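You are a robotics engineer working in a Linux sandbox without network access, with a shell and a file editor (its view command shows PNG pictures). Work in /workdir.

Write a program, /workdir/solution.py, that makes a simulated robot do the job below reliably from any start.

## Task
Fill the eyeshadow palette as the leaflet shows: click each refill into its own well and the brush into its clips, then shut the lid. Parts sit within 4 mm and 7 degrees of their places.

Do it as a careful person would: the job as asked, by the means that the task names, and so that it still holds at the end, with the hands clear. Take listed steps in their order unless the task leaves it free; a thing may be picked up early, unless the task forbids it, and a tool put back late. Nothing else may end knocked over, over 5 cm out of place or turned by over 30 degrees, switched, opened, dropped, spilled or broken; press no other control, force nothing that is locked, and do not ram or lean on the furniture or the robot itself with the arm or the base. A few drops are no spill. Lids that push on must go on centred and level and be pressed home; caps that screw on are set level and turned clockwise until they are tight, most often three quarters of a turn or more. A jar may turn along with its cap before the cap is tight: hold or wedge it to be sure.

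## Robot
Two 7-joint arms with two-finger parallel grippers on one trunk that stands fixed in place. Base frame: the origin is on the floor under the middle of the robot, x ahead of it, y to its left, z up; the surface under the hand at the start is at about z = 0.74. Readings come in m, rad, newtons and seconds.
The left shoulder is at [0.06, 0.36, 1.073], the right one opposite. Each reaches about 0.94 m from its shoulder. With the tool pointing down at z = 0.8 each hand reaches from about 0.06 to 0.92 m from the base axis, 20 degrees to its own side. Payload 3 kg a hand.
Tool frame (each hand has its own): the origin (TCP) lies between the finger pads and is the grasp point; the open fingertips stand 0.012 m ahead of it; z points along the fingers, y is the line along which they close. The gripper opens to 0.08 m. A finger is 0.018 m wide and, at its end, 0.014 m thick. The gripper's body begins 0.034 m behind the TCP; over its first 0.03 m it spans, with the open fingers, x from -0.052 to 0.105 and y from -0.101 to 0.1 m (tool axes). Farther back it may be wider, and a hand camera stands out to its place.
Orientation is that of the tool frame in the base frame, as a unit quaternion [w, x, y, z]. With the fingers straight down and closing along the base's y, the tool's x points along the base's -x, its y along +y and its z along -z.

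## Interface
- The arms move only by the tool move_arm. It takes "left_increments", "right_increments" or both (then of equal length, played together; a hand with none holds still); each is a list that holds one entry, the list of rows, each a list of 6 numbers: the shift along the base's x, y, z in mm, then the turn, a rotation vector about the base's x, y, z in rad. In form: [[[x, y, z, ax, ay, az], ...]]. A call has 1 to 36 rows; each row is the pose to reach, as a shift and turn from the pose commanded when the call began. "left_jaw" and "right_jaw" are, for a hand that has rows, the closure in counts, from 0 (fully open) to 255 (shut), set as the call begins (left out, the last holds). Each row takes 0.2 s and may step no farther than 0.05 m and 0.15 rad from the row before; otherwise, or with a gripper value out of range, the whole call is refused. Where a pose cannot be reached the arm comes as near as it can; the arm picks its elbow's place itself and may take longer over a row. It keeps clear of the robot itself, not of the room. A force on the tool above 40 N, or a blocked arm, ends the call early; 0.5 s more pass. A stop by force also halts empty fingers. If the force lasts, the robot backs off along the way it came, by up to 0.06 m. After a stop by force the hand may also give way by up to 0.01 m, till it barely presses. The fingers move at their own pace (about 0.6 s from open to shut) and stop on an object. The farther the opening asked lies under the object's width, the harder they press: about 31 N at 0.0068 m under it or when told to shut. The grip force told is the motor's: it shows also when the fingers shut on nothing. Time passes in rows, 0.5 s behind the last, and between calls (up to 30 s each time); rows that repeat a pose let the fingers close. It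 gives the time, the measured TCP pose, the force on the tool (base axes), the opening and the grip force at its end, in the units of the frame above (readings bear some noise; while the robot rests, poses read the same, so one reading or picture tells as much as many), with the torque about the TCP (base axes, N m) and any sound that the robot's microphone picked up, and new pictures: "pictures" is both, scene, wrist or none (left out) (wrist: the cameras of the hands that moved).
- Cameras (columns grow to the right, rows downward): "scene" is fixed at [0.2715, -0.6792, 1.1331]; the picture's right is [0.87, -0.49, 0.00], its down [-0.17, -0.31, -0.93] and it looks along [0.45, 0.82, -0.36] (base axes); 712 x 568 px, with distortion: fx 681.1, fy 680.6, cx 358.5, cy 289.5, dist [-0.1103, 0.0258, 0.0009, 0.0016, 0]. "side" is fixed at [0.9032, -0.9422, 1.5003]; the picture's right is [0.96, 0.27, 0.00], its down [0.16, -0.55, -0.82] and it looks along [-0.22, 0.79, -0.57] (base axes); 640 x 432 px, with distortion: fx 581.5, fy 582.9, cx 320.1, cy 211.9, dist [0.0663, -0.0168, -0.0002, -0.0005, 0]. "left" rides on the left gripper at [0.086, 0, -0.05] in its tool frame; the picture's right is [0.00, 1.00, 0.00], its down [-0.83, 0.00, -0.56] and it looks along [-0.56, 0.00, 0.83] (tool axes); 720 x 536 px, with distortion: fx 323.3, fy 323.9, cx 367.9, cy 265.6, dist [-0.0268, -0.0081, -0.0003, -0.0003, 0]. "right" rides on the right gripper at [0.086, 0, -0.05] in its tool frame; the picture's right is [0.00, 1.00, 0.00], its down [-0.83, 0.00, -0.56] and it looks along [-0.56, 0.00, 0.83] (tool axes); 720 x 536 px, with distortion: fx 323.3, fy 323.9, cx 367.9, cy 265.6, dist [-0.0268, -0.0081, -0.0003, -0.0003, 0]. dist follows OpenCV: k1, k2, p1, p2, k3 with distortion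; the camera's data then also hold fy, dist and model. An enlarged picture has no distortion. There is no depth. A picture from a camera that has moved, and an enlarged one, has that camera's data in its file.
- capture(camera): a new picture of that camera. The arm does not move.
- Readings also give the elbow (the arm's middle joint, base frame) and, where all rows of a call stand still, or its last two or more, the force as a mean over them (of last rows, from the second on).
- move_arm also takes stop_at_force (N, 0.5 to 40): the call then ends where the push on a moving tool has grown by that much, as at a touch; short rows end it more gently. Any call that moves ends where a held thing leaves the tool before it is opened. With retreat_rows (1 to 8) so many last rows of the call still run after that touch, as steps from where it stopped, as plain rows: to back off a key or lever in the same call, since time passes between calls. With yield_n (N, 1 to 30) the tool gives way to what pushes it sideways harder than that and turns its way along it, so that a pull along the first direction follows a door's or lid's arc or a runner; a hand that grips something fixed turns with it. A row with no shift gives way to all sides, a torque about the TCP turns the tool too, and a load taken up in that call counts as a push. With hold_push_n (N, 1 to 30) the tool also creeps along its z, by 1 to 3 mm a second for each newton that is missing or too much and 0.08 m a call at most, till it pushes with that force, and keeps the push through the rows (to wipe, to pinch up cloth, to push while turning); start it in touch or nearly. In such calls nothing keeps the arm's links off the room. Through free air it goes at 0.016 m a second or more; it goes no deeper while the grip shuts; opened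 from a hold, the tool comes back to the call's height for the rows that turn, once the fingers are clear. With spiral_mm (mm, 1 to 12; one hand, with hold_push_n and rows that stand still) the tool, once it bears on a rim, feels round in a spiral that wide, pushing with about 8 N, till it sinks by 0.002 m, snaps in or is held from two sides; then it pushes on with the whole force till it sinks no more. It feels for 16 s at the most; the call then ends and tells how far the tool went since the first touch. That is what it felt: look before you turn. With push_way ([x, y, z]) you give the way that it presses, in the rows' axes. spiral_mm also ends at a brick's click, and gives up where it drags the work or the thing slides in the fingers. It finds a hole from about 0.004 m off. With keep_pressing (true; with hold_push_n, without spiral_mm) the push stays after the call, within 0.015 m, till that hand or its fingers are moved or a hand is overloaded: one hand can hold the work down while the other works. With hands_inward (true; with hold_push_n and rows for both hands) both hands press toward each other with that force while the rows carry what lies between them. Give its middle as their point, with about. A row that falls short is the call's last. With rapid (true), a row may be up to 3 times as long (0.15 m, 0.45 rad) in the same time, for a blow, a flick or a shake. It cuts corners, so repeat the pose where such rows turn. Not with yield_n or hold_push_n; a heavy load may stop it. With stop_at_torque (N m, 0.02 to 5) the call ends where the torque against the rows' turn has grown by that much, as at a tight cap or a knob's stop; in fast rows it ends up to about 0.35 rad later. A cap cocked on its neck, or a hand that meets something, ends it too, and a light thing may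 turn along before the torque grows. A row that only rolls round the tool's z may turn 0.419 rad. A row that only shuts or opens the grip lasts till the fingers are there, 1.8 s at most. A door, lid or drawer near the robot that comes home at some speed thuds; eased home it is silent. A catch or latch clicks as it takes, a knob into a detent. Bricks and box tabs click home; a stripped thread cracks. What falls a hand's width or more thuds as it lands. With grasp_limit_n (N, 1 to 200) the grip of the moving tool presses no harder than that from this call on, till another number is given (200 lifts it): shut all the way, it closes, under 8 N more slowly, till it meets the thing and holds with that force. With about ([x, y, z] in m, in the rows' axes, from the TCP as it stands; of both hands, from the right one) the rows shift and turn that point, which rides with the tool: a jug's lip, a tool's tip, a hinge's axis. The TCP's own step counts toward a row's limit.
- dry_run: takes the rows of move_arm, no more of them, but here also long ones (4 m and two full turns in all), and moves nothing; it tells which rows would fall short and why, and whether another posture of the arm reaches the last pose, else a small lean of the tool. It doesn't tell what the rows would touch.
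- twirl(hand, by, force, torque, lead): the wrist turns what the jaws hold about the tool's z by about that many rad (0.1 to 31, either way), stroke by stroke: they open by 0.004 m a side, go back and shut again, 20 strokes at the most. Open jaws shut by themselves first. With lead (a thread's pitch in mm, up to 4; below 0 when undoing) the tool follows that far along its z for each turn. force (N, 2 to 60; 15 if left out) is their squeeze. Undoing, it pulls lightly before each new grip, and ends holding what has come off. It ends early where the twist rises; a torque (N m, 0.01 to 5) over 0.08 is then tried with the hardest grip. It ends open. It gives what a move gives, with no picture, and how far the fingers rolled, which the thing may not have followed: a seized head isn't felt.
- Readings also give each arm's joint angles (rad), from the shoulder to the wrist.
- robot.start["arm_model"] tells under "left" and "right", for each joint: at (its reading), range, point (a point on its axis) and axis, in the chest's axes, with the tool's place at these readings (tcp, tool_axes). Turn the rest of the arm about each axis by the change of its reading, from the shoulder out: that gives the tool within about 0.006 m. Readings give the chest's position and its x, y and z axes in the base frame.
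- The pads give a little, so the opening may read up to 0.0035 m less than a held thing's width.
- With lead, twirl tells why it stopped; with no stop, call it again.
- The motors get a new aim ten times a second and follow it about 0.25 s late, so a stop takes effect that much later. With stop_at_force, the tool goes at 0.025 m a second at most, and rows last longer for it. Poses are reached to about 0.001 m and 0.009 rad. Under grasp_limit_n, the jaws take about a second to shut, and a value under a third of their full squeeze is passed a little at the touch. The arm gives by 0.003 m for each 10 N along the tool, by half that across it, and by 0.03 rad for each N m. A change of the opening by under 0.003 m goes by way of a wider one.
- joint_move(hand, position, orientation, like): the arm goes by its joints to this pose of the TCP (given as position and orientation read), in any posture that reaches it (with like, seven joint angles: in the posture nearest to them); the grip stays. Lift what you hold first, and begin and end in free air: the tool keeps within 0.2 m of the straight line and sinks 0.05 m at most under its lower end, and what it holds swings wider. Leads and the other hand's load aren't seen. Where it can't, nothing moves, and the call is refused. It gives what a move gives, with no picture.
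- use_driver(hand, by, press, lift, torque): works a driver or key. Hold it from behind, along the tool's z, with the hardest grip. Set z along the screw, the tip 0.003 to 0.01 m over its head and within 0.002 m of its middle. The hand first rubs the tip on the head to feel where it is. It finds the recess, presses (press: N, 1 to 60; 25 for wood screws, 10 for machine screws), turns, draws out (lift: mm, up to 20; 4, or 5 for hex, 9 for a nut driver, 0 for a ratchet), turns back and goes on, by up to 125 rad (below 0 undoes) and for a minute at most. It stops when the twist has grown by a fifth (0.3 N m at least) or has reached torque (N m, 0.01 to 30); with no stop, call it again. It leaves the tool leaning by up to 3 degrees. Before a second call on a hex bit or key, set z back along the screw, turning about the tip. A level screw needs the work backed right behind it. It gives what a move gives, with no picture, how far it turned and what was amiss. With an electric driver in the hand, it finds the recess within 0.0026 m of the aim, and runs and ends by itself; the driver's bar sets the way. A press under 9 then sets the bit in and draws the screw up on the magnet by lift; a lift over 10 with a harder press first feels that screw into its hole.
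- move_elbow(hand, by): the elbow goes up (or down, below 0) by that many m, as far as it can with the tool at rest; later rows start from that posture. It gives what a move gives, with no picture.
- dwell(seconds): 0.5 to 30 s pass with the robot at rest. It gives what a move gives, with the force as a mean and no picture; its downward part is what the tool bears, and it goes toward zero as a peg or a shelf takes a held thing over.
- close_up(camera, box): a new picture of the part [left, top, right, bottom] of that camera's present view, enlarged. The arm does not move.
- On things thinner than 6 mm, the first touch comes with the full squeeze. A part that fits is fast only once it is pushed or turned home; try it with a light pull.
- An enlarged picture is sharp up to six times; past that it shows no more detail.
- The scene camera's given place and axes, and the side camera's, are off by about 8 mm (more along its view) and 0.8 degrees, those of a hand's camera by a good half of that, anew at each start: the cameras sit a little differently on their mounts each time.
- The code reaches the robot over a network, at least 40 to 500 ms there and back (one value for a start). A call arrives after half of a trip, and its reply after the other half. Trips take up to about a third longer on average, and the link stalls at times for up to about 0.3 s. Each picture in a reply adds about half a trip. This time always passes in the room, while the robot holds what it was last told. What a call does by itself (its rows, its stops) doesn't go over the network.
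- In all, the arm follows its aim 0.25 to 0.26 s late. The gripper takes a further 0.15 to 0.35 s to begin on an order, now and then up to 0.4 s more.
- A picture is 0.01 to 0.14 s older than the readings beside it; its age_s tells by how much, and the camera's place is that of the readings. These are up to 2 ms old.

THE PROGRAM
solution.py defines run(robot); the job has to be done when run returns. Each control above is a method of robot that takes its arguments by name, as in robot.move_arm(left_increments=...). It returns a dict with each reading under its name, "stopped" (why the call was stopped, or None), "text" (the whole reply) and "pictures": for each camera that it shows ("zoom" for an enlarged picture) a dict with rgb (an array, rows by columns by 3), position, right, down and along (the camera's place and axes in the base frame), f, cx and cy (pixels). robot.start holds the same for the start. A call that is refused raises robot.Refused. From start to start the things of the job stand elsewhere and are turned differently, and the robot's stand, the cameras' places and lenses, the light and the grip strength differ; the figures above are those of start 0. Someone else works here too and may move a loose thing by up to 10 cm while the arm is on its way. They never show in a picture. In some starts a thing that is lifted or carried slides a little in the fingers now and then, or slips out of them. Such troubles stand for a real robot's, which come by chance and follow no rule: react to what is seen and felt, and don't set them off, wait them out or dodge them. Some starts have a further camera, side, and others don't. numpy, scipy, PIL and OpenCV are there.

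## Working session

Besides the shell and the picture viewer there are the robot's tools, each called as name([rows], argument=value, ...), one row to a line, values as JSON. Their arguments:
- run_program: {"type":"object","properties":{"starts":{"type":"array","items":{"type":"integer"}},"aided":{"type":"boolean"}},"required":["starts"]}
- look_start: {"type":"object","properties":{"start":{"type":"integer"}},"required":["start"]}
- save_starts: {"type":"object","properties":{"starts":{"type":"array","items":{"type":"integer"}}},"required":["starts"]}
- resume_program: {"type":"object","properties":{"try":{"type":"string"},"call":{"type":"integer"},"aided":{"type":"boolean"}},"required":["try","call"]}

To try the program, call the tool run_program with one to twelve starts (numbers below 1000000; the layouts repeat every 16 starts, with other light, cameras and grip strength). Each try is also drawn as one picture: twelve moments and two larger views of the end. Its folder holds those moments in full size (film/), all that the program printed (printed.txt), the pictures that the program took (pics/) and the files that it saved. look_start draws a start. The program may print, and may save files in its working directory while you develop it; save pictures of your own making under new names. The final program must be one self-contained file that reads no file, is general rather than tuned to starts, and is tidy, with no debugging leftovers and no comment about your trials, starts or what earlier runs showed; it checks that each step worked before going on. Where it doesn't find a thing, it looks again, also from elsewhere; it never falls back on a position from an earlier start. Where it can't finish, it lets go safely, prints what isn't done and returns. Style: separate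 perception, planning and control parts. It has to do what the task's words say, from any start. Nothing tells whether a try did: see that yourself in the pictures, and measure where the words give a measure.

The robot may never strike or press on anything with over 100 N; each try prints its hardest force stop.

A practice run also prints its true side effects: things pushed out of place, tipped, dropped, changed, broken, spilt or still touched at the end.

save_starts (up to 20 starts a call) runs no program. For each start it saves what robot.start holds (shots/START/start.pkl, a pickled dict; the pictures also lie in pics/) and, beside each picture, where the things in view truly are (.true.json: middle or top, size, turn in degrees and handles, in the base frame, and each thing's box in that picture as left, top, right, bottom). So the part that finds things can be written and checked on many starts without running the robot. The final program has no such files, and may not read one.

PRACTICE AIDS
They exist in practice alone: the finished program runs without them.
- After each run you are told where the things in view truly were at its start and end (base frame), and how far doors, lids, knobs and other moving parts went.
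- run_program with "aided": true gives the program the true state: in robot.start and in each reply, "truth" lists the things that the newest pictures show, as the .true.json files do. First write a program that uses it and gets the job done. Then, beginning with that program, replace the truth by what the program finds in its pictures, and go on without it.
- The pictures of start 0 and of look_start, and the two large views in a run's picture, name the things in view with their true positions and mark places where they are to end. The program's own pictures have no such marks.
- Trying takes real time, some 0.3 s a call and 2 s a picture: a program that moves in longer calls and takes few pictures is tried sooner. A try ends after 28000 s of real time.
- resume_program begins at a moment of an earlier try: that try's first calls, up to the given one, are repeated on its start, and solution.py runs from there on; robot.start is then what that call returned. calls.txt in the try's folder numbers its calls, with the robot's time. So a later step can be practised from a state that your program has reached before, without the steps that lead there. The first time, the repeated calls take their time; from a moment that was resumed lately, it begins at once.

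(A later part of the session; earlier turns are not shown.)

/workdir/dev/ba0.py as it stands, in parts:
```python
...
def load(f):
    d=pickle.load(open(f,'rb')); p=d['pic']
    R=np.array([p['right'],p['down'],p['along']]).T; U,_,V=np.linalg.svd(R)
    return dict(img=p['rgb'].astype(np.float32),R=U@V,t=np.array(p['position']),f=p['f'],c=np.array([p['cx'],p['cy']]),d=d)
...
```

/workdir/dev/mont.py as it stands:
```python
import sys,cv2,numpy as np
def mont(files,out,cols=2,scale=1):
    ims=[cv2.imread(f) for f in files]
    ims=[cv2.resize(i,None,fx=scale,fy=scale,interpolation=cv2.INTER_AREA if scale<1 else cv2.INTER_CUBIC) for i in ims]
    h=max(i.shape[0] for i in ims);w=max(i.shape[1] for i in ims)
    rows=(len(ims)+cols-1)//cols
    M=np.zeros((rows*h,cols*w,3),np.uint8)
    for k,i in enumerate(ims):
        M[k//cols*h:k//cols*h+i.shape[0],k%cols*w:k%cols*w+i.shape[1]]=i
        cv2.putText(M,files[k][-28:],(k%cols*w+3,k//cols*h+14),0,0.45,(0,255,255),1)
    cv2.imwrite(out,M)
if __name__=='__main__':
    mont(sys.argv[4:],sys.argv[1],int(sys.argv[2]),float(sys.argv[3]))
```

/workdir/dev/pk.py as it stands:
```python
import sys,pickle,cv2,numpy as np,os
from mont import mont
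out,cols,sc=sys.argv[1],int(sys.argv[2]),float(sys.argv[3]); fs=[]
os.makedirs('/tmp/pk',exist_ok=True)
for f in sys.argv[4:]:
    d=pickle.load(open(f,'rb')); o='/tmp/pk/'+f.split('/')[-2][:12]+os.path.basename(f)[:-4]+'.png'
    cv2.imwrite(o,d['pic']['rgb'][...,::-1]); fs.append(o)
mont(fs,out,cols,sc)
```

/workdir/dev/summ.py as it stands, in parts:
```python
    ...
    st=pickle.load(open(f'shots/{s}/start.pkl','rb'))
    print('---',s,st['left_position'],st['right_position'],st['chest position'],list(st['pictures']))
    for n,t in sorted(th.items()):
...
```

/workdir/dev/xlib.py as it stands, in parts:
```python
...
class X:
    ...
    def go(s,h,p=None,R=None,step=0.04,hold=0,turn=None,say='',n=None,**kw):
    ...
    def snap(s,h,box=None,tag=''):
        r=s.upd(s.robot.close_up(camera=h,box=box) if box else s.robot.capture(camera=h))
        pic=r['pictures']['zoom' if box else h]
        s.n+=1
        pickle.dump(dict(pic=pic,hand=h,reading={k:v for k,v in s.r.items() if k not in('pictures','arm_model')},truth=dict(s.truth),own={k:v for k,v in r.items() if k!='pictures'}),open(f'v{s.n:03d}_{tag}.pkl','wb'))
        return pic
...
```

run_program(starts=[17,21,22,23,24,25,26,27,28,29,30,31], aided=true)

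```text
start 17: the program ran to its end; ended at 54 s after 45 calls; force stops 0; side effects: none; picture: runs/009_start17/film.png
truly, at the start (base frame, m): palette case middle [0.649, -0.025, 0.751], turned -90.0 degrees; cream eyeshadow refill middle [0.491, 0.053, 0.747], turned -9.0 degrees; pink eyeshadow refill middle [0.749, -0.155, 0.756], turned 42.0 degrees; purple eyeshadow refill middle [0.589, 0.224, 0.753], turned -6.0 degrees; orange eyeshadow refill middle [0.781, 0.357, 0.747], turned -99.0 degrees; brown eyeshadow refill middle [0.676, 0.388, 0.747], turned -176.0 degrees; teal eyeshadow refill middle [0.699, -0.274, 0.756], turned -63.0 degrees; eyeshadow brush middle [0.541, -0.209, 0.745], turned -49.0 degrees; refill board middle [0.673, 0.255, 0.744], turned -90.0 degrees; brush board middle [0.691, -0.219, 0.75], turned -92.0 degrees; palette lid middle [0.756, -0.025, 0.797], turned to 125.0 degrees (shut 0.0, open 125.0)
truly, at the end (base frame, m): palette case middle [0.649, -0.025, 0.751], turned -90.0 degrees; cream eyeshadow refill middle [0.491, 0.053, 0.747], turned -9.0 degrees; pink eyeshadow refill middle [0.749, -0.155, 0.756], turned 42.0 degrees; purple eyeshadow refill middle [0.589, 0.224, 0.753], turned -6.0 degrees; orange eyeshadow refill middle [0.781, 0.357, 0.747], turned -99.0 degrees; brown eyeshadow refill middle [0.676, 0.388, 0.747], turned -176.0 degrees; teal eyeshadow refill middle [0.699, -0.274, 0.756], turned -63.0 degrees; eyeshadow brush middle [0.541, -0.209, 0.745], turned -49.0 degrees; brush board middle [0.691, -0.219, 0.75], turned -92.0 degrees; palette lid middle [0.756, -0.025, 0.797], turned to 125.0 degrees (shut 0.0, open 125.0); palette leaflet middle [0.893, -0.03, 0.873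], turned -87.0 degrees
truly, parts that move: palette lid turns from 0 (shut) to 125 (open) degrees: 125 at the start, 125 to 125 on the way, 125 at the end

start 21: the program ran to its end; ended at 50 s after 45 calls; force stops 0; side effects: none; picture: runs/009_start21/film.png
truly, at the start (base frame, m): palette case middle [0.661, -0.056, 0.751], turned -82.0 degrees; cream eyeshadow refill middle [0.695, 0.189, 0.756], turned -74.0 degrees; pink eyeshadow refill middle [0.544, -0.307, 0.747], turned 83.0 degrees; purple eyeshadow refill middle [0.639, 0.073, 0.747], turned -9.0 degrees; orange eyeshadow refill middle [0.683, 0.336, 0.747], turned 109.0 degrees; brown eyeshadow refill middle [0.601, 0.215, 0.747], turned 96.0 degrees; teal eyeshadow refill middle [0.688, -0.398, 0.747], turned -22.0 degrees; eyeshadow brush middle [0.725, -0.286, 0.754], turned 4.0 degrees; brush board middle [0.663, -0.26, 0.75], turned -87.0 degrees; refill board middle [0.695, 0.211, 0.744], turned -87.0 degrees; palette lid middle [0.768, -0.041, 0.797], turned to 125.0 degrees (shut 0.0, open 125.0); palette leaflet middle [0.9, 0.064, 0.873], turned -91.0 degrees
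truly, at the end (base frame, m): palette case middle [0.661, -0.056, 0.751], turned -82.0 degrees; cream eyeshadow refill middle [0.695, 0.189, 0.756], turned -74.0 degrees; pink eyeshadow refill middle [0.544, -0.307, 0.747], turned 83.0 degrees; purple eyeshadow refill middle [0.639, 0.073, 0.747], turned -9.0 degrees; orange eyeshadow refill middle [0.683, 0.336, 0.747], turned 109.0 degrees; brown eyeshadow refill middle [0.601, 0.215, 0.747], turned 96.0 degrees; teal eyeshadow refill middle [0.688, -0.398, 0.747], turned -22.0 degrees; eyeshadow brush middle [0.725, -0.286, 0.754], turned 4.0 degrees; brush board middle [0.663, -0.26, 0.75], turned -87.0 degrees; palette lid middle [0.768, -0.041, 0.797], turned to 125.0 degrees (shut 0.0, open 125.0); palette leaflet middle [0.9, 0.064, 0.873], turned -91.0 degrees
truly, parts that move: palette lid turns from 0 (shut) to 125 (open) degrees: 125 at the start, 125 to 125 on the way, 125 at the end

start 22: the program ran to its end; ended at 49 s after 45 calls; force stops 0; side effects: none; picture: runs/009_start22/film.png
truly, at the start (base frame, m): palette case middle [0.626, 0.08, 0.751], turned 103.0 degrees; cream eyeshadow refill middle [0.732, 0.277, 0.756], turned -36.0 degrees; pink eyeshadow refill middle [0.635, -0.244, 0.756], turned -96.0 degrees; purple eyeshadow refill middle [0.74, 0.039, 0.747], turned 178.0 degrees; orange eyeshadow refill middle [0.7, 0.212, 0.756], turned -34.0 degrees; brown eyeshadow refill middle [0.615, 0.259, 0.756], turned 100.0 degrees; teal eyeshadow refill middle [0.735, -0.114, 0.747], turned 89.0 degrees; eyeshadow brush middle [0.714, -0.044, 0.745], turned 9.0 degrees; brush board middle [0.585, -0.198, 0.75], turned -72.0 degrees; palette lid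 middle [0.521, 0.056, 0.797], turned to 125.0 degrees (shut 0.0, open 125.0); refill board middle [0.672, 0.306, 0.744], turned -84.0 degrees
truly, at the end (base frame, m): palette case middle [0.626, 0.08, 0.751], turned 103.0 degrees; cream eyeshadow refill middle [0.732, 0.277, 0.756], turned -36.0 degrees; pink eyeshadow refill middle [0.635, -0.244, 0.756], turned -96.0 degrees; purple eyeshadow refill middle [0.74, 0.039, 0.747], turned 178.0 degrees; orange eyeshadow refill middle [0.7, 0.212, 0.756], turned -34.0 degrees; brown eyeshadow refill middle [0.615, 0.259, 0.756], turned 100.0 degrees; teal eyeshadow refill middle [0.735, -0.114, 0.747], turned 89.0 degrees; eyeshadow brush middle [0.714, -0.044, 0.745], turned 9.0 degrees; palette lid middle [0.521, 0.056, 0.797], turned to 125.0 degrees (shut 0.0, open 125.0); brush board middle [0.585, -0.198, 0.75], turned -72.0 degrees; palette leaflet middle [0.918, 0.063, 0.873], turned -90.0 degrees; refill board middle [0.672, 0.306, 0.744], turned -84.0 degrees
truly, parts that move: palette lid turns from 0 (shut) to 125 (open) degrees: 125 at the start, 125 to 125 on the way, 125 at the end

start 23: the program ran to its end; ended at 64 s after 45 calls; force stops 0; side effects: none; picture: runs/009_start23/film.png
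truly, at the start (base frame, m): palette case middle [0.631, 0.095, 0.751], turned 15.0 degrees; cream eyeshadow refill middle [0.539, 0.235, 0.747], turned -56.0 degrees; pink eyeshadow refill middle [0.729, -0.233, 0.747], turned 43.0 degrees; purple eyeshadow refill middle [0.758, 0.177, 0.747], turned 81.0 degrees; orange eyeshadow refill middle [0.654, 0.322, 0.756], turned -109.0 degrees; brown eyeshadow refill middle [0.82, 0.348, 0.747], turned -126.0 degrees; teal eyeshadow refill middle [0.736, -0.036, 0.747], turned -161.0 degrees; eyeshadow brush middle [0.574, -0.211, 0.754], turned -161.0 degrees; palette lid middle [0.603, 0.199, 0.797], turned to 125.0 degrees (shut 0.0, open 125.0); brush board middle [0.579, -0.139, 0.75], turned -74.0 degrees; refill board middle [0.675, 0.342, 0.744], turned -90.0 degrees; palette leaflet middle [0.912, 0.054, 0.873], turned -91.0 degrees
truly, at the end (base frame, m): palette case middle [0.631, 0.095, 0.751], turned 15.0 degrees; cream eyeshadow refill middle [0.539, 0.235, 0.747], turned -56.0 degrees; pink eyeshadow refill middle [0.729, -0.233, 0.747], turned 43.0 degrees; purple eyeshadow refill middle [0.758, 0.177, 0.747], turned 81.0 degrees; orange eyeshadow refill middle [0.654, 0.322, 0.756], turned -109.0 degrees; brown eyeshadow refill middle [0.82, 0.348, 0.747], turned -126.0 degrees; teal eyeshadow refill middle [0.736, -0.036, 0.747], turned -161.0 degrees; eyeshadow brush middle [0.574, -0.211, 0.754], turned -161.0 degrees; brush board middle [0.579, -0.139, 0.75], turned -74.0 degrees; palette lid middle [0.603, 0.199, 0.797], turned to 125.0 degrees (shut 0.0, open 125.0); refill board middle [0.675, 0.342, 0.744], turned -90.0 degrees
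truly, parts that move: palette lid turns from 0 (shut) to 125 (open) degrees: 125 at the start, 125 to 125 on the way, 125 at the end

start 24: the program ran to its end; ended at 65 s after 45 calls; force stops 0; side effects: none; picture: runs/009_start24/film.png
truly, at the start (base frame, m): palette case middle [0.68, 0.078, 0.751], turned 99.0 degrees; cream eyeshadow refill middle [0.732, 0.424, 0.756], turned 73.0 degrees; pink eyeshadow refill middle [0.751, -0.191, 0.753], turned -90.0 degrees; purple eyeshadow refill middle [0.565, 0.336, 0.747], turned -77.0 degrees; orange eyeshadow refill middle [0.757, 0.261, 0.756], turned 127.0 degrees; brown eyeshadow refill middle [0.561, 0.155, 0.747], turned -113.0 degrees; teal eyeshadow refill middle [0.61, -0.064, 0.753], turned 83.0 degrees; eyeshadow brush middle [0.591, -0.203, 0.754], turned -14.0 degrees; brush board middle [0.673, -0.151, 0.75], turned -104.0 degrees; palette lid middle [0.574, 0.06, 0.797], turned to 125.0 degrees (shut 0.0, open 125.0); refill board middle [0.695, 0.327, 0.744], turned -90.0 degrees
truly, at the end (base frame, m): palette case middle [0.68, 0.078, 0.751], turned 99.0 degrees; cream eyeshadow refill middle [0.732, 0.424, 0.756], turned 73.0 degrees; pink eyeshadow refill middle [0.751, -0.191, 0.753], turned -90.0 degrees; purple eyeshadow refill middle [0.565, 0.336, 0.747], turned -77.0 degrees; orange eyeshadow refill middle [0.757, 0.261, 0.756], turned 127.0 degrees; brown eyeshadow refill middle [0.561, 0.155, 0.747], turned -113.0 degrees; teal eyeshadow refill middle [0.61, -0.064, 0.753], turned 83.0 degrees; eyeshadow brush middle [0.591, -0.203, 0.754], turned -14.0 degrees; brush board middle [0.673, -0.151, 0.75], turned -104.0 degrees; palette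 lid middle [0.574, 0.06, 0.797], turned to 125.0 degrees (shut 0.0, open 125.0); palette leaflet middle [0.908, 0.039, 0.873], turned -93.0 degrees
truly, parts that move: palette lid turns from 0 (shut) to 125 (open) degrees: 125 at the start, 125 to 125 on the way, 125 at the end

start 25: the program ran to its end; ended at 61 s after 45 calls; force stops 0; side effects: none; picture: runs/009_start25/film.png
truly, at the start (base frame, m): palette case middle [0.708, 0.015, 0.751], turned -91.0 degrees; cream eyeshadow refill middle [0.594, -0.147, 0.747], turned -134.0 degrees; pink eyeshadow refill middle [0.511, -0.129, 0.747], turned 79.0 degrees; purple eyeshadow refill middle [0.706, 0.333, 0.756], turned 156.0 degrees; orange eyeshadow refill middle [0.759, 0.145, 0.752], turned -48.0 degrees; brown eyeshadow refill middle [0.597, 0.084, 0.747], turned -10.0 degrees; teal eyeshadow refill middle [0.697, -0.167, 0.756], turned 11.0 degrees; eyeshadow brush middle [0.74, -0.294, 0.754], turned 98.0 degrees; refill board middle [0.704, 0.258, 0.744], turned -112.0 degrees; brush board middle [0.737, -0.262, 0.75], turned -92.0 degrees; palette lid middle [0.816, 0.013, 0.797], turned to 125.0 degrees (shut 0.0, open 125.0); palette leaflet middle [0.94, 0.124, 0.873], turned -95.0 degrees
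truly, at the end (base frame, m): palette case middle [0.708, 0.015, 0.751], turned -91.0 degrees; cream eyeshadow refill middle [0.594, -0.147, 0.747], turned -134.0 degrees; pink eyeshadow refill middle [0.511, -0.129, 0.747], turned 79.0 degrees; purple eyeshadow refill middle [0.706, 0.333, 0.756], turned 156.0 degrees; orange eyeshadow refill middle [0.759, 0.145, 0.752], turned -48.0 degrees; brown eyeshadow refill middle [0.597, 0.084, 0.747], turned -10.0 degrees; teal eyeshadow refill middle [0.697, -0.167, 0.756], turned 11.0 degrees; eyeshadow brush middle [0.74, -0.294, 0.754], turned 98.0 degrees; brush board middle [0.737, -0.262, 0.75], turned -92.0 degrees; palette lid middle [0.816, 0.013, 0.797], turned to 125.0 degrees (shut 0.0, open 125.0)
truly, parts that move: palette lid turns from 0 (shut) to 125 (open) degrees: 125 at the start, 125 to 125 on the way, 125 at the end

start 26: the program ran to its end; ended at 51 s after 45 calls; force stops 0; side effects: none; picture: runs/009_start26/film.png
truly, at the start (base frame, m): palette case middle [0.63, -0.009, 0.751], turned -88.0 degrees; cream eyeshadow refill middle [0.601, 0.294, 0.747], turned -93.0 degrees; pink eyeshadow refill middle [0.575, -0.255, 0.747], turned 125.0 degrees; purple eyeshadow refill middle [0.592, 0.2, 0.752], turned 71.0 degrees; orange eyeshadow refill middle [0.767, 0.294, 0.755], turned -169.0 degrees; brown eyeshadow refill middle [0.704, 0.323, 0.752], turned -41.0 degrees; teal eyeshadow refill middle [0.768, -0.191, 0.747], turned 100.0 degrees; eyeshadow brush middle [0.679, -0.116, 0.745], turned -178.0 degrees; brush board middle [0.673, -0.265, 0.75], turned -90.0 degrees; refill board middle [0.685, 0.209, 0.744], turned -104.0 degrees; palette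 lid middle [0.738, -0.006, 0.797], turned to 125.0 degrees (shut 0.0, open 125.0); palette leaflet middle [0.902, -0.065, 0.873], turned -89.0 degrees
truly, at the end (base frame, m): palette case middle [0.63, -0.009, 0.751], turned -88.0 degrees; cream eyeshadow refill middle [0.601, 0.294, 0.747], turned -93.0 degrees; pink eyeshadow refill middle [0.575, -0.255, 0.747], turned 125.0 degrees; purple eyeshadow refill middle [0.592, 0.2, 0.752], turned 71.0 degrees; orange eyeshadow refill middle [0.767, 0.294, 0.755], turned -169.0 degrees; brown eyeshadow refill middle [0.704, 0.323, 0.752], turned -41.0 degrees; teal eyeshadow refill middle [0.768, -0.191, 0.747], turned 100.0 degrees; eyeshadow brush middle [0.679, -0.116, 0.745], turned -178.0 degrees; palette lid middle [0.738, -0.006, 0.797], turned to 125.0 degrees (shut 0.0, open 125.0); brush board middle [0.673, -0.265, 0.75], turned -90.0 degrees; palette leaflet middle [0.902, -0.065, 0.873], turned -89.0 degrees; refill board middle [0.685, 0.209, 0.744], turned -104.0 degrees
truly, parts that move: palette lid turns from 0 (shut) to 125 (open) degrees: 125 at the start, 125 to 125 on the way, 125 at the end

start 27: the program ran to its end; ended at 54 s after 45 calls; force stops 0; side effects: none; picture: runs/009_start27/film.png
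truly, at the start (base frame, m): palette case middle [0.547, 0.043, 0.751], turned 168.0 degrees; cream eyeshadow refill middle [0.73, 0.17, 0.747], turned -100.0 degrees; pink eyeshadow refill middle [0.668, 0.093, 0.747], turned -121.0 degrees; purple eyeshadow refill middle [0.715, 0.391, 0.756], turned -166.0 degrees; orange eyeshadow refill middle [0.656, 0.229, 0.756], turned 87.0 degrees; brown eyeshadow refill middle [0.489, 0.231, 0.747], turned -10.0 degrees; teal eyeshadow refill middle [0.606, -0.256, 0.754], turned 129.0 degrees; eyeshadow brush middle [0.74, -0.036, 0.746], turned 161.0 degrees; palette lid middle [0.525, -0.062, 0.797], turned to 125.0 degrees (shut 0.0, open 125.0); brush board middle [0.687, -0.208, 0.75], turned -89.0 degrees; refill board middle [0.688, 0.319, 0.744], turned -86.0 degrees; palette leaflet middle [0.897, 0.029, 0.873], turned -86.0 degrees
truly, at the end (base frame, m): palette case middle [0.547, 0.043, 0.751], turned 168.0 degrees; cream eyeshadow refill middle [0.73, 0.17, 0.747], turned -100.0 degrees; pink eyeshadow refill middle [0.668, 0.093, 0.747], turned -121.0 degrees; purple eyeshadow refill middle [0.715, 0.391, 0.756], turned -166.0 degrees; orange eyeshadow refill middle [0.656, 0.229, 0.756], turned 87.0 degrees; brown eyeshadow refill middle [0.489, 0.231, 0.747], turned -10.0 degrees; teal eyeshadow refill middle [0.606, -0.256, 0.754], turned 129.0 degrees; eyeshadow brush middle [0.74, -0.036, 0.746], turned 161.0 degrees; palette lid middle [0.525, -0.062, 0.797], turned to 125.0 degrees (shut 0.0, open 125.0); brush board middle [0.687, -0.208, 0.75], turned -89.0 degrees; palette leaflet middle [0.897, 0.029, 0.873], turned -86.0 degrees; mirror board middle [0.71, -0.165, 0.519], turned -90.0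 degrees; refill board middle [0.688, 0.319, 0.744], turned -86.0 degrees
truly, parts that move: palette lid turns from 0 (shut) to 125 (open) degrees: 125 at the start, 125 to 125 on the way, 125 at the end

start 28: the program ran to its end; ended at 49 s after 45 calls; force stops 0; side effects: none; picture: runs/009_start28/film.png
truly, at the start (base frame, m): palette case middle [0.628, 0.199, 0.751], turned -159.0 degrees; cream eyeshadow refill middle [0.697, 0.368, 0.756], turned 124.0 degrees; pink eyeshadow refill middle [0.646, -0.088, 0.756], turned -139.0 degrees; purple eyeshadow refill middle [0.778, 0.488, 0.752], turned -82.0 degrees; orange eyeshadow refill middle [0.563, 0.073, 0.747], turned -75.0 degrees; brown eyeshadow refill middle [0.482, 0.333, 0.747], turned 72.0 degrees; teal eyeshadow refill middle [0.736, -0.096, 0.756], turned 65.0 degrees; eyeshadow brush middle [0.548, -0.148, 0.748], turned 34.0 degrees; palette lid middle [0.666, 0.099, 0.797], turned to 125.0 degrees (shut 0.0, open 125.0); refill board middle [0.681, 0.423, 0.744], turned -97.0 degrees; brush board middle [0.662, -0.081, 0.75], turned -71.0 degrees; palette leaflet middle [0.894, 0.211, 0.873], turned -94.0 degrees
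truly, at the end (base frame, m): palette case middle [0.628, 0.199, 0.751], turned -159.0 degrees; cream eyeshadow refill middle [0.697, 0.368, 0.756], turned 124.0 degrees; pink eyeshadow refill middle [0.646, -0.088, 0.756], turned -139.0 degrees; purple eyeshadow refill middle [0.778, 0.488, 0.752], turned -82.0 degrees; orange eyeshadow refill middle [0.563, 0.073, 0.747], turned -75.0 degrees; brown eyeshadow refill middle [0.482, 0.333, 0.747], turned 72.0 degrees; teal eyeshadow refill middle [0.736, -0.096, 0.756], turned 65.0 degrees; eyeshadow brush middle [0.548, -0.148, 0.748], turned 34.0 degrees; brush board middle [0.662, -0.081, 0.75], turned -71.0 degrees; palette lid middle [0.666, 0.099, 0.797], turned to 125.0 degrees (shut 0.0, open 125.0); refill board middle [0.681, 0.423, 0.744], turned -97.0 degrees
truly, parts that move: palette lid turns from 0 (shut) to 125 (open) degrees: 125 at the start, 125 to 125 on the way, 125 at the end

start 29: the program ran to its end; ended at 64 s after 45 calls; force stops 0; side effects: none; picture: runs/009_start29/film.png
truly, at the start (base frame, m): palette case middle [0.682, -0.038, 0.751], turned 174.0 degrees; cream eyeshadow refill middle [0.869, 0.097, 0.747], turned -82.0 degrees; pink eyeshadow refill middle [0.773, -0.248, 0.756], turned -170.0 degrees; purple eyeshadow refill middle [0.688, 0.163, 0.756], turned -68.0 degrees; orange eyeshadow refill middle [0.827, 0.324, 0.747], turned 127.0 degrees; brown eyeshadow refill middle [0.858, 0.035, 0.747], turned 52.0 degrees; teal eyeshadow refill middle [0.848, -0.38, 0.756], turned 45.0 degrees; eyeshadow brush middle [0.877, -0.206, 0.748], turned -125.0 degrees; palette lid middle [0.67, -0.145, 0.797], turned to 125.0 degrees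 (shut 0.0, open 125.0); refill board middle [0.721, 0.178, 0.744], turned -90.0 degrees; brush board middle [0.777, -0.305, 0.75], turned -80.0 degrees
truly, at the end (base frame, m): palette case middle [0.682, -0.038, 0.751], turned 174.0 degrees; cream eyeshadow refill middle [0.869, 0.097, 0.747], turned -82.0 degrees; pink eyeshadow refill middle [0.773, -0.248, 0.756], turned -170.0 degrees; purple eyeshadow refill middle [0.688, 0.163, 0.756], turned -68.0 degrees; orange eyeshadow refill middle [0.827, 0.324, 0.747], turned 127.0 degrees; brown eyeshadow refill middle [0.858, 0.035, 0.747], turned 52.0 degrees; teal eyeshadow refill middle [0.848, -0.38, 0.756], turned 45.0 degrees; eyeshadow brush middle [0.877, -0.206, 0.748], turned -125.0 degrees; palette lid middle [0.67, -0.145, 0.797], turned to 125.0 degrees (shut 0.0, open 125.0); brush board middle [0.777, -0.305, 0.75], turned -80.0 degrees; palette leaflet middle [1.018, -0.03, 0.873], turned -90.0 degrees; refill board middle [0.721, 0.178, 0.744], turned -90.0 degrees
truly, parts that move: palette lid turns from 0 (shut) to 125 (open) degrees: 125 at the start, 125 to 125 on the way, 125 at the end

start 30: the program ran to its end; ended at 54 s after 45 calls; force stops 0; side effects: none; picture: runs/009_start30/film.png
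truly, at the start (base frame, m): palette case middle [0.569, 0.096, 0.751], turned 154.0 degrees; cream eyeshadow refill middle [0.569, 0.408, 0.747], turned 117.0 degrees; pink eyeshadow refill middle [0.845, -0.227, 0.747], turned 80.0 degrees; purple eyeshadow refill middle [0.723, 0.074, 0.747], turned -35.0 degrees; orange eyeshadow refill middle [0.751, 0.156, 0.747], turned 81.0 degrees; brown eyeshadow refill middle [0.786, 0.249, 0.747], turned 8.0 degrees; teal eyeshadow refill middle [0.748, -0.22, 0.747], turned 151.0 degrees; eyeshadow brush middle [0.791, 0.072, 0.745], turned -90.0 degrees; refill board middle [0.673, 0.305, 0.744], turned -90.0 degrees; brush board middle [0.611, -0.175, 0.75], turned -83.0 degrees; palette lid middle [0.521, 0.0, 0.797], turned to 125.0 degrees (shut 0.0, open 125.0); palette leaflet middle [0.918, 0.07, 0.873], turned -90.0 degrees
truly, at the end (base frame, m): palette case middle [0.569, 0.096, 0.751], turned 154.0 degrees; cream eyeshadow refill middle [0.569, 0.408, 0.747], turned 117.0 degrees; pink eyeshadow refill middle [0.845, -0.227, 0.747], turned 80.0 degrees; purple eyeshadow refill middle [0.723, 0.074, 0.747], turned -35.0 degrees; orange eyeshadow refill middle [0.751, 0.156, 0.747], turned 81.0 degrees; brown eyeshadow refill middle [0.786, 0.249, 0.747], turned 8.0 degrees; teal eyeshadow refill middle [0.748, -0.22, 0.747], turned 151.0 degrees; eyeshadow brush middle [0.791, 0.072, 0.745], turned -90.0 degrees; brush board middle [0.611, -0.175, 0.75], turned -83.0 degrees; palette lid middle [0.521, 0.0, 0.797], turned to 125.0 degrees (shut 0.0, open 125.0); palette leaflet middle [0.918, 0.07, 0.873], turned -90.0 degrees
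truly, parts that move: palette lid turns from 0 (shut) to 125 (open) degrees: 125 at the start, 125 to 125 on the way, 125 at the end

start 31: the program ran to its end; ended at 56 s after 45 calls; force stops 0; side effects: none; picture: runs/009_start31/film.png
truly, at the start (base frame, m): palette case middle [0.706, 0.085, 0.751], turned 18.0 degrees; cream eyeshadow refill middle [0.72, 0.389, 0.756], turned -9.0 degrees; pink eyeshadow refill middle [0.763, -0.17, 0.756], turned -51.0 degrees; purple eyeshadow refill middle [0.627, 0.403, 0.756], turned 123.0 degrees; orange eyeshadow refill middle [0.781, 0.242, 0.747], turned 91.0 degrees; brown eyeshadow refill middle [0.456, 0.356, 0.747], turned 2.0 degrees; teal eyeshadow refill middle [0.564, -0.122, 0.747], turned 159.0 degrees; eyeshadow brush middle [0.668, -0.242, 0.754], turned 148.0 degrees; palette lid middle [0.673, 0.187, 0.797], turned to 125.0 degrees (shut 0.0, open 125.0); refill board middle [0.672, 0.304, 0.744], turned -90.0 degrees; brush board middle [0.713, -0.179, 0.75], turned -86.0 degrees
truly, at the end (base frame, m): palette case middle [0.706, 0.085, 0.751], turned 18.0 degrees; cream eyeshadow refill middle [0.72, 0.389, 0.756], turned -9.0 degrees; pink eyeshadow refill middle [0.763, -0.17, 0.756], turned -51.0 degrees; purple eyeshadow refill middle [0.627, 0.403, 0.756], turned 123.0 degrees; orange eyeshadow refill middle [0.781, 0.242, 0.747], turned 91.0 degrees; brown eyeshadow refill middle [0.456, 0.356, 0.747], turned 2.0 degrees; teal eyeshadow refill middle [0.564, -0.122, 0.747], turned 159.0 degrees; eyeshadow brush middle [0.668, -0.242, 0.754], turned 148.0 degrees; brush board middle [0.713, -0.179, 0.75], turned -86.0 degrees
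truly, parts that move: palette lid turns from 0 (shut) to 125 (open) degrees: 125 at the start, 125 to 125 on the way, 125 at the end
```

```bash
cd /workdir
python3 dev/pk.py dev/m1.png 4 0.66 runs/00[89]_start{16,19,24,29}/v00[1-4]_sv.pkl 2>&1 | tail -1; python3 dev/pk.py dev/m1.png 4 0.66 $(ls runs/00[89]_start{19,24,29}/v00[1-4]_sv.pkl)
```

```text
(no output)
```

View /workdir/dev/m1.png

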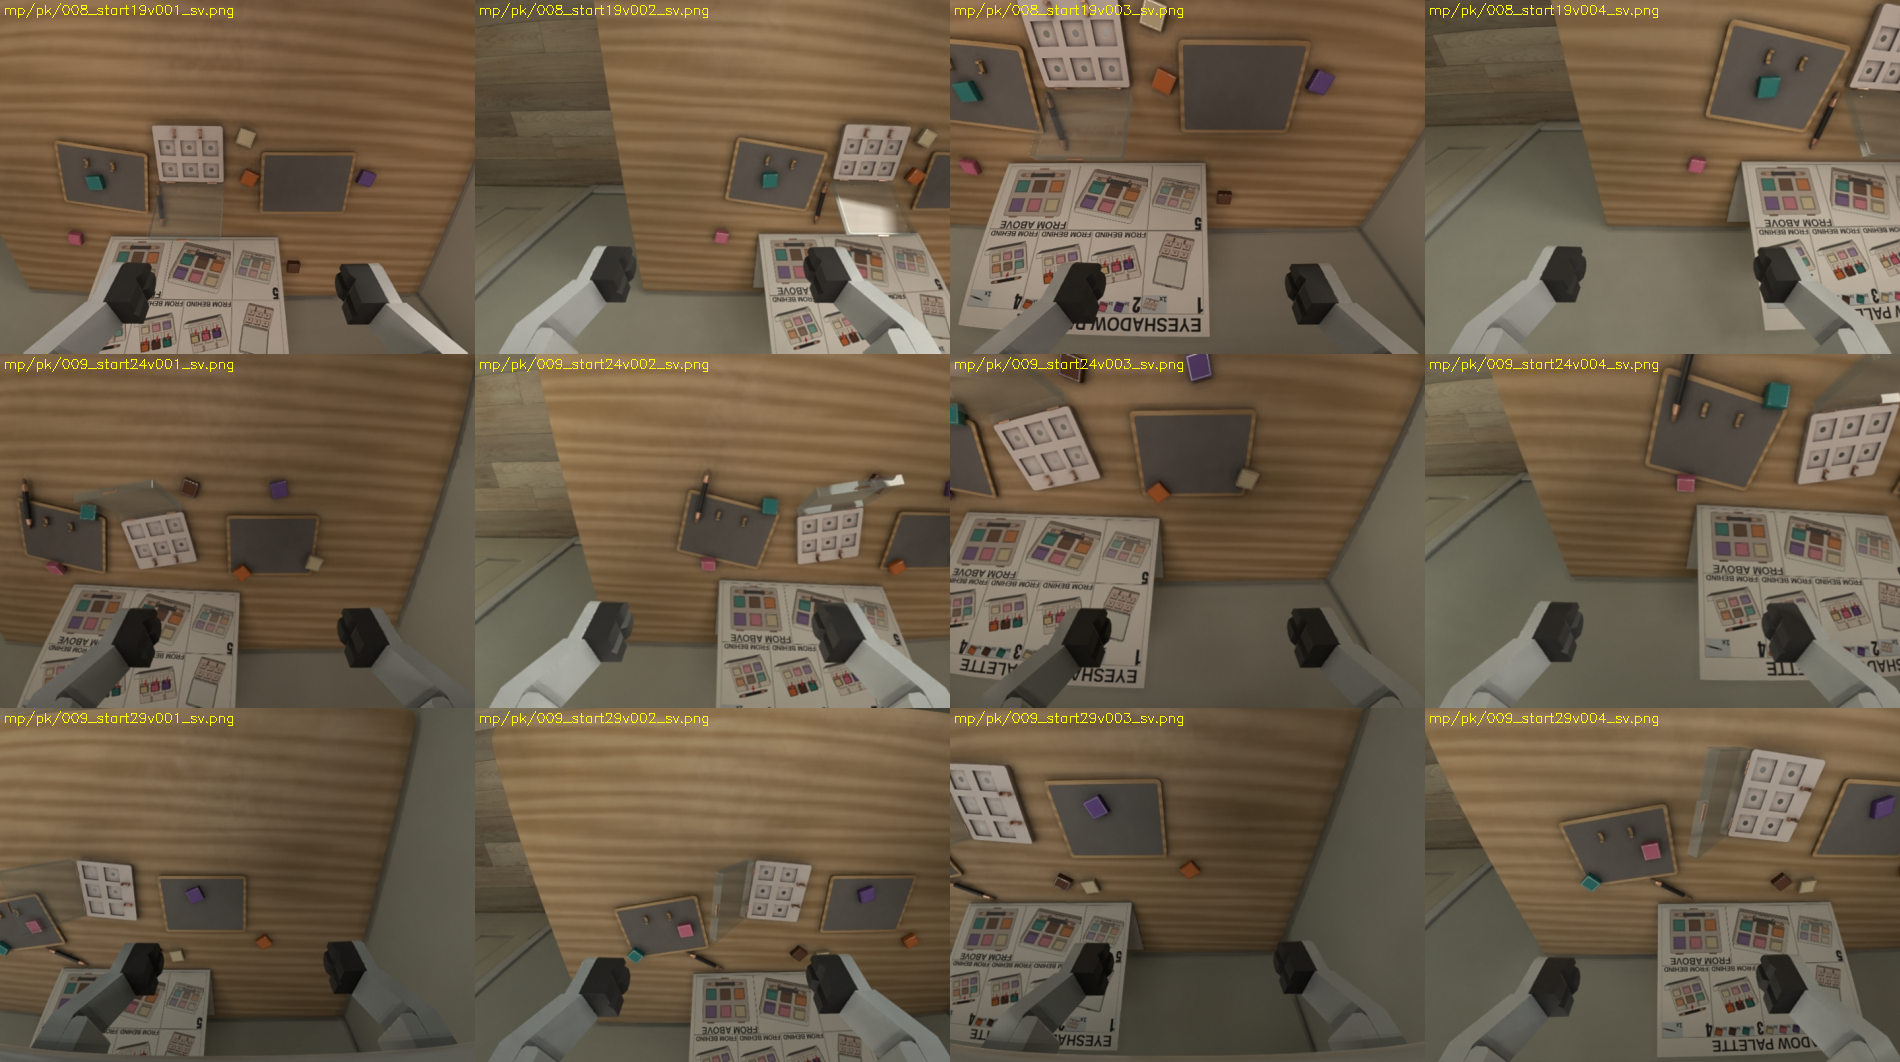

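```bash
cd /workdir; cat > dev/x6.py <<'E'
def run(robot):
    x=X(robot); h='right'; x.go('left',[.36,.42,1.05])
    s=robot.start['pictures']['scene']; c=s['position']; a=s['along']-.12*s['down']; a/=np.linalg.norm(a)
    r=s['right']; d=np.cross(a,r); p=c+a*.55+d*.05
    for i,(R,jaw) in enumerate([(np.c_[-r,-a,d],255),(np.c_[-a,r,d],150),(np.c_[-a,r,d],255)]):
        R=R if np.linalg.det(R)>0 else R*[1,-1,1]
        x.go(h,p,R,jaw=jaw,hold=3)
        x.snap('scene',[170,10,560,330],'h')
        x.snap('scene',[300,215,430,320],'f')
E
cat dev/xlib.py dev/x6.py > solution.py
```

```text
(no output)
```

run_program(starts=[1], aided=true)

```text
start 1: the program ran to its end; ended at 11 s after 10 calls; force stops 0; side effects: none; picture: runs/010_start1/film.png
truly, at the start (base frame, m): palette case middle [0.649, -0.025, 0.751], turned -90.0 degrees; cream eyeshadow refill middle [0.491, 0.053, 0.747], turned -9.0 degrees; pink eyeshadow refill middle [0.749, -0.155, 0.756], turned 42.0 degrees; purple eyeshadow refill middle [0.589, 0.224, 0.753], turned -6.0 degrees; orange eyeshadow refill middle [0.781, 0.357, 0.747], turned -99.0 degrees; brown eyeshadow refill middle [0.676, 0.388, 0.747], turned -176.0 degrees; teal eyeshadow refill middle [0.7, -0.274, 0.756], turned -63.0 degrees; eyeshadow brush middle [0.541, -0.209, 0.745], turned -49.0 degrees; refill board middle [0.673, 0.255, 0.744], turned -90.0 degrees; brush board middle [0.691, -0.219, 0.75], turned -92.0 degrees; palette lid middle [0.756, -0.025, 0.797], turned to 125.0 degrees (shut 0.0, open 125.0); palette leaflet middle [0.893, -0.029, 0.873], turned -87.0 degrees
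truly, at the end (base frame, m): palette case middle [0.649, -0.025, 0.751], turned -90.0 degrees; cream eyeshadow refill middle [0.491, 0.053, 0.747], turned -9.0 degrees; pink eyeshadow refill middle [0.749, -0.155, 0.756], turned 42.0 degrees; purple eyeshadow refill middle [0.589, 0.224, 0.753], turned -6.0 degrees; orange eyeshadow refill middle [0.781, 0.357, 0.747], turned -99.0 degrees; brown eyeshadow refill middle [0.676, 0.388, 0.747], turned -176.0 degrees; teal eyeshadow refill middle [0.7, -0.274, 0.756], turned -63.0 degrees; eyeshadow brush middle [0.541, -0.209, 0.745], turned -49.0 degrees; brush board middle [0.691, -0.219, 0.75], turned -92.0 degrees; palette lid middle [0.756, -0.025, 0.797], turned to 125.0 degrees (shut 0.0, open 125.0)
truly, parts that move: palette lid turns from 0 (shut) to 125 (open) degrees: 125 at the start, 125 to 125 on the way, 125 at the end
 t 2.4 p [0.36   0.4183 1.0476] err [ 0.  -1.7 -2.4] [-0.23 -0.23  0.  ] F [0.8, -0.8, 0.4] T [0.02, 0.05, 0.0] w 0.0799 0.0  []
 t 4.8 p [ 0.4855 -0.2295  0.9423] err [-0.2 -0.1  0.3] [ 0.08  0.07 -0.12] F [-0.7, -0.4, -0.1] T [-0.02, -0.02, -0.02] w 0.0001 20.8  []
 t 8.8 p [ 0.4858 -0.2291  0.942 ] err [ 0.1  0.3 -0. ] [ 0.2   0.06 -0.08] F [-0.3, 0.2, -0.9] T [0.04, -0.01, 0.02] w 0.0329 0.0  []
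 t 10.4 p [ 0.4852 -0.2294  0.9419] err [-0.5 -0.  -0.1] [-0.21 -0.4   0.  ] F [-0.2, -0.5, -0.2] T [0.0, 0.01, 0.01] w 0.0001 20.7  []
```

```bash
cd /workdir; cat > dev/hg.py <<'E'
import pickle,glob,numpy as np,cv2
from scipy.spatial.transform import Rotation as Rot
from mont import mont
fs=[]
D=sorted(glob.glob('runs/*_start1/v001_h.pkl'))[-1][:-10]
for k,f in enumerate(sorted(glob.glob(D+'v*.pkl'))[:4]):
    d=pickle.load(open(f,'rb')); p=d['pic']; rd=d['reading']; q=rd['right_orientation']; R=Rot.from_quat([*q[1:],q[0]]).as_matrix(); t=np.array(rd['right_position'])
    C=np.array([p['right'],p['down'],p['along']]).T; ax=0 if k<2 else 1
    s=3 if k%2==0 else 9; W=900; lo=np.array([-W/2/s,-W*.85/s if k%2==0 else -W*.6/s])
    gx,gz=np.meshgrid(np.arange(W)/s+lo[0],np.arange(W)/s+lo[1]); P=np.zeros(gx.shape+(3,)); P[...,ax]=gx/1000; P[...,2]=gz/1000
    Q=(P@R.T+t-p['position'])@C; uv=(Q[...,:2]/Q[...,2:]*p['f']+[p['cx'],p['cy']]).astype(np.float32)
    im=cv2.remap((255*(p['rgb'][...,::-1]/255.)**.7).astype(np.uint8),uv[...,0],uv[...,1],cv2.INTER_LINEAR)
    st=20 if k%2==0 else 10
    for g in range(-300,300,st):
        a=int((g-lo[0])*s); b=int((g-lo[1])*s); o=im.copy()
        cv2.line(o,(a,0),(a,W),(0,255,0),1); cv2.line(o,(0,b),(W,b),(0,255,0),1); im=cv2.addWeighted(im,.6,o,.4,0)
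        cv2.putText(im,str(g),(a+1,W-5),0,.45,(0,255,255),1); cv2.putText(im,str(g),(2,b-2),0,.45,(0,255,255),1)
    cv2.imwrite(f'/tmp/h{k}.png',im); fs.append(f'/tmp/h{k}.png')
mont(fs,'dev/m1.png',2,1)
E
python3 dev/hg.py
```

```text
(no output)
```

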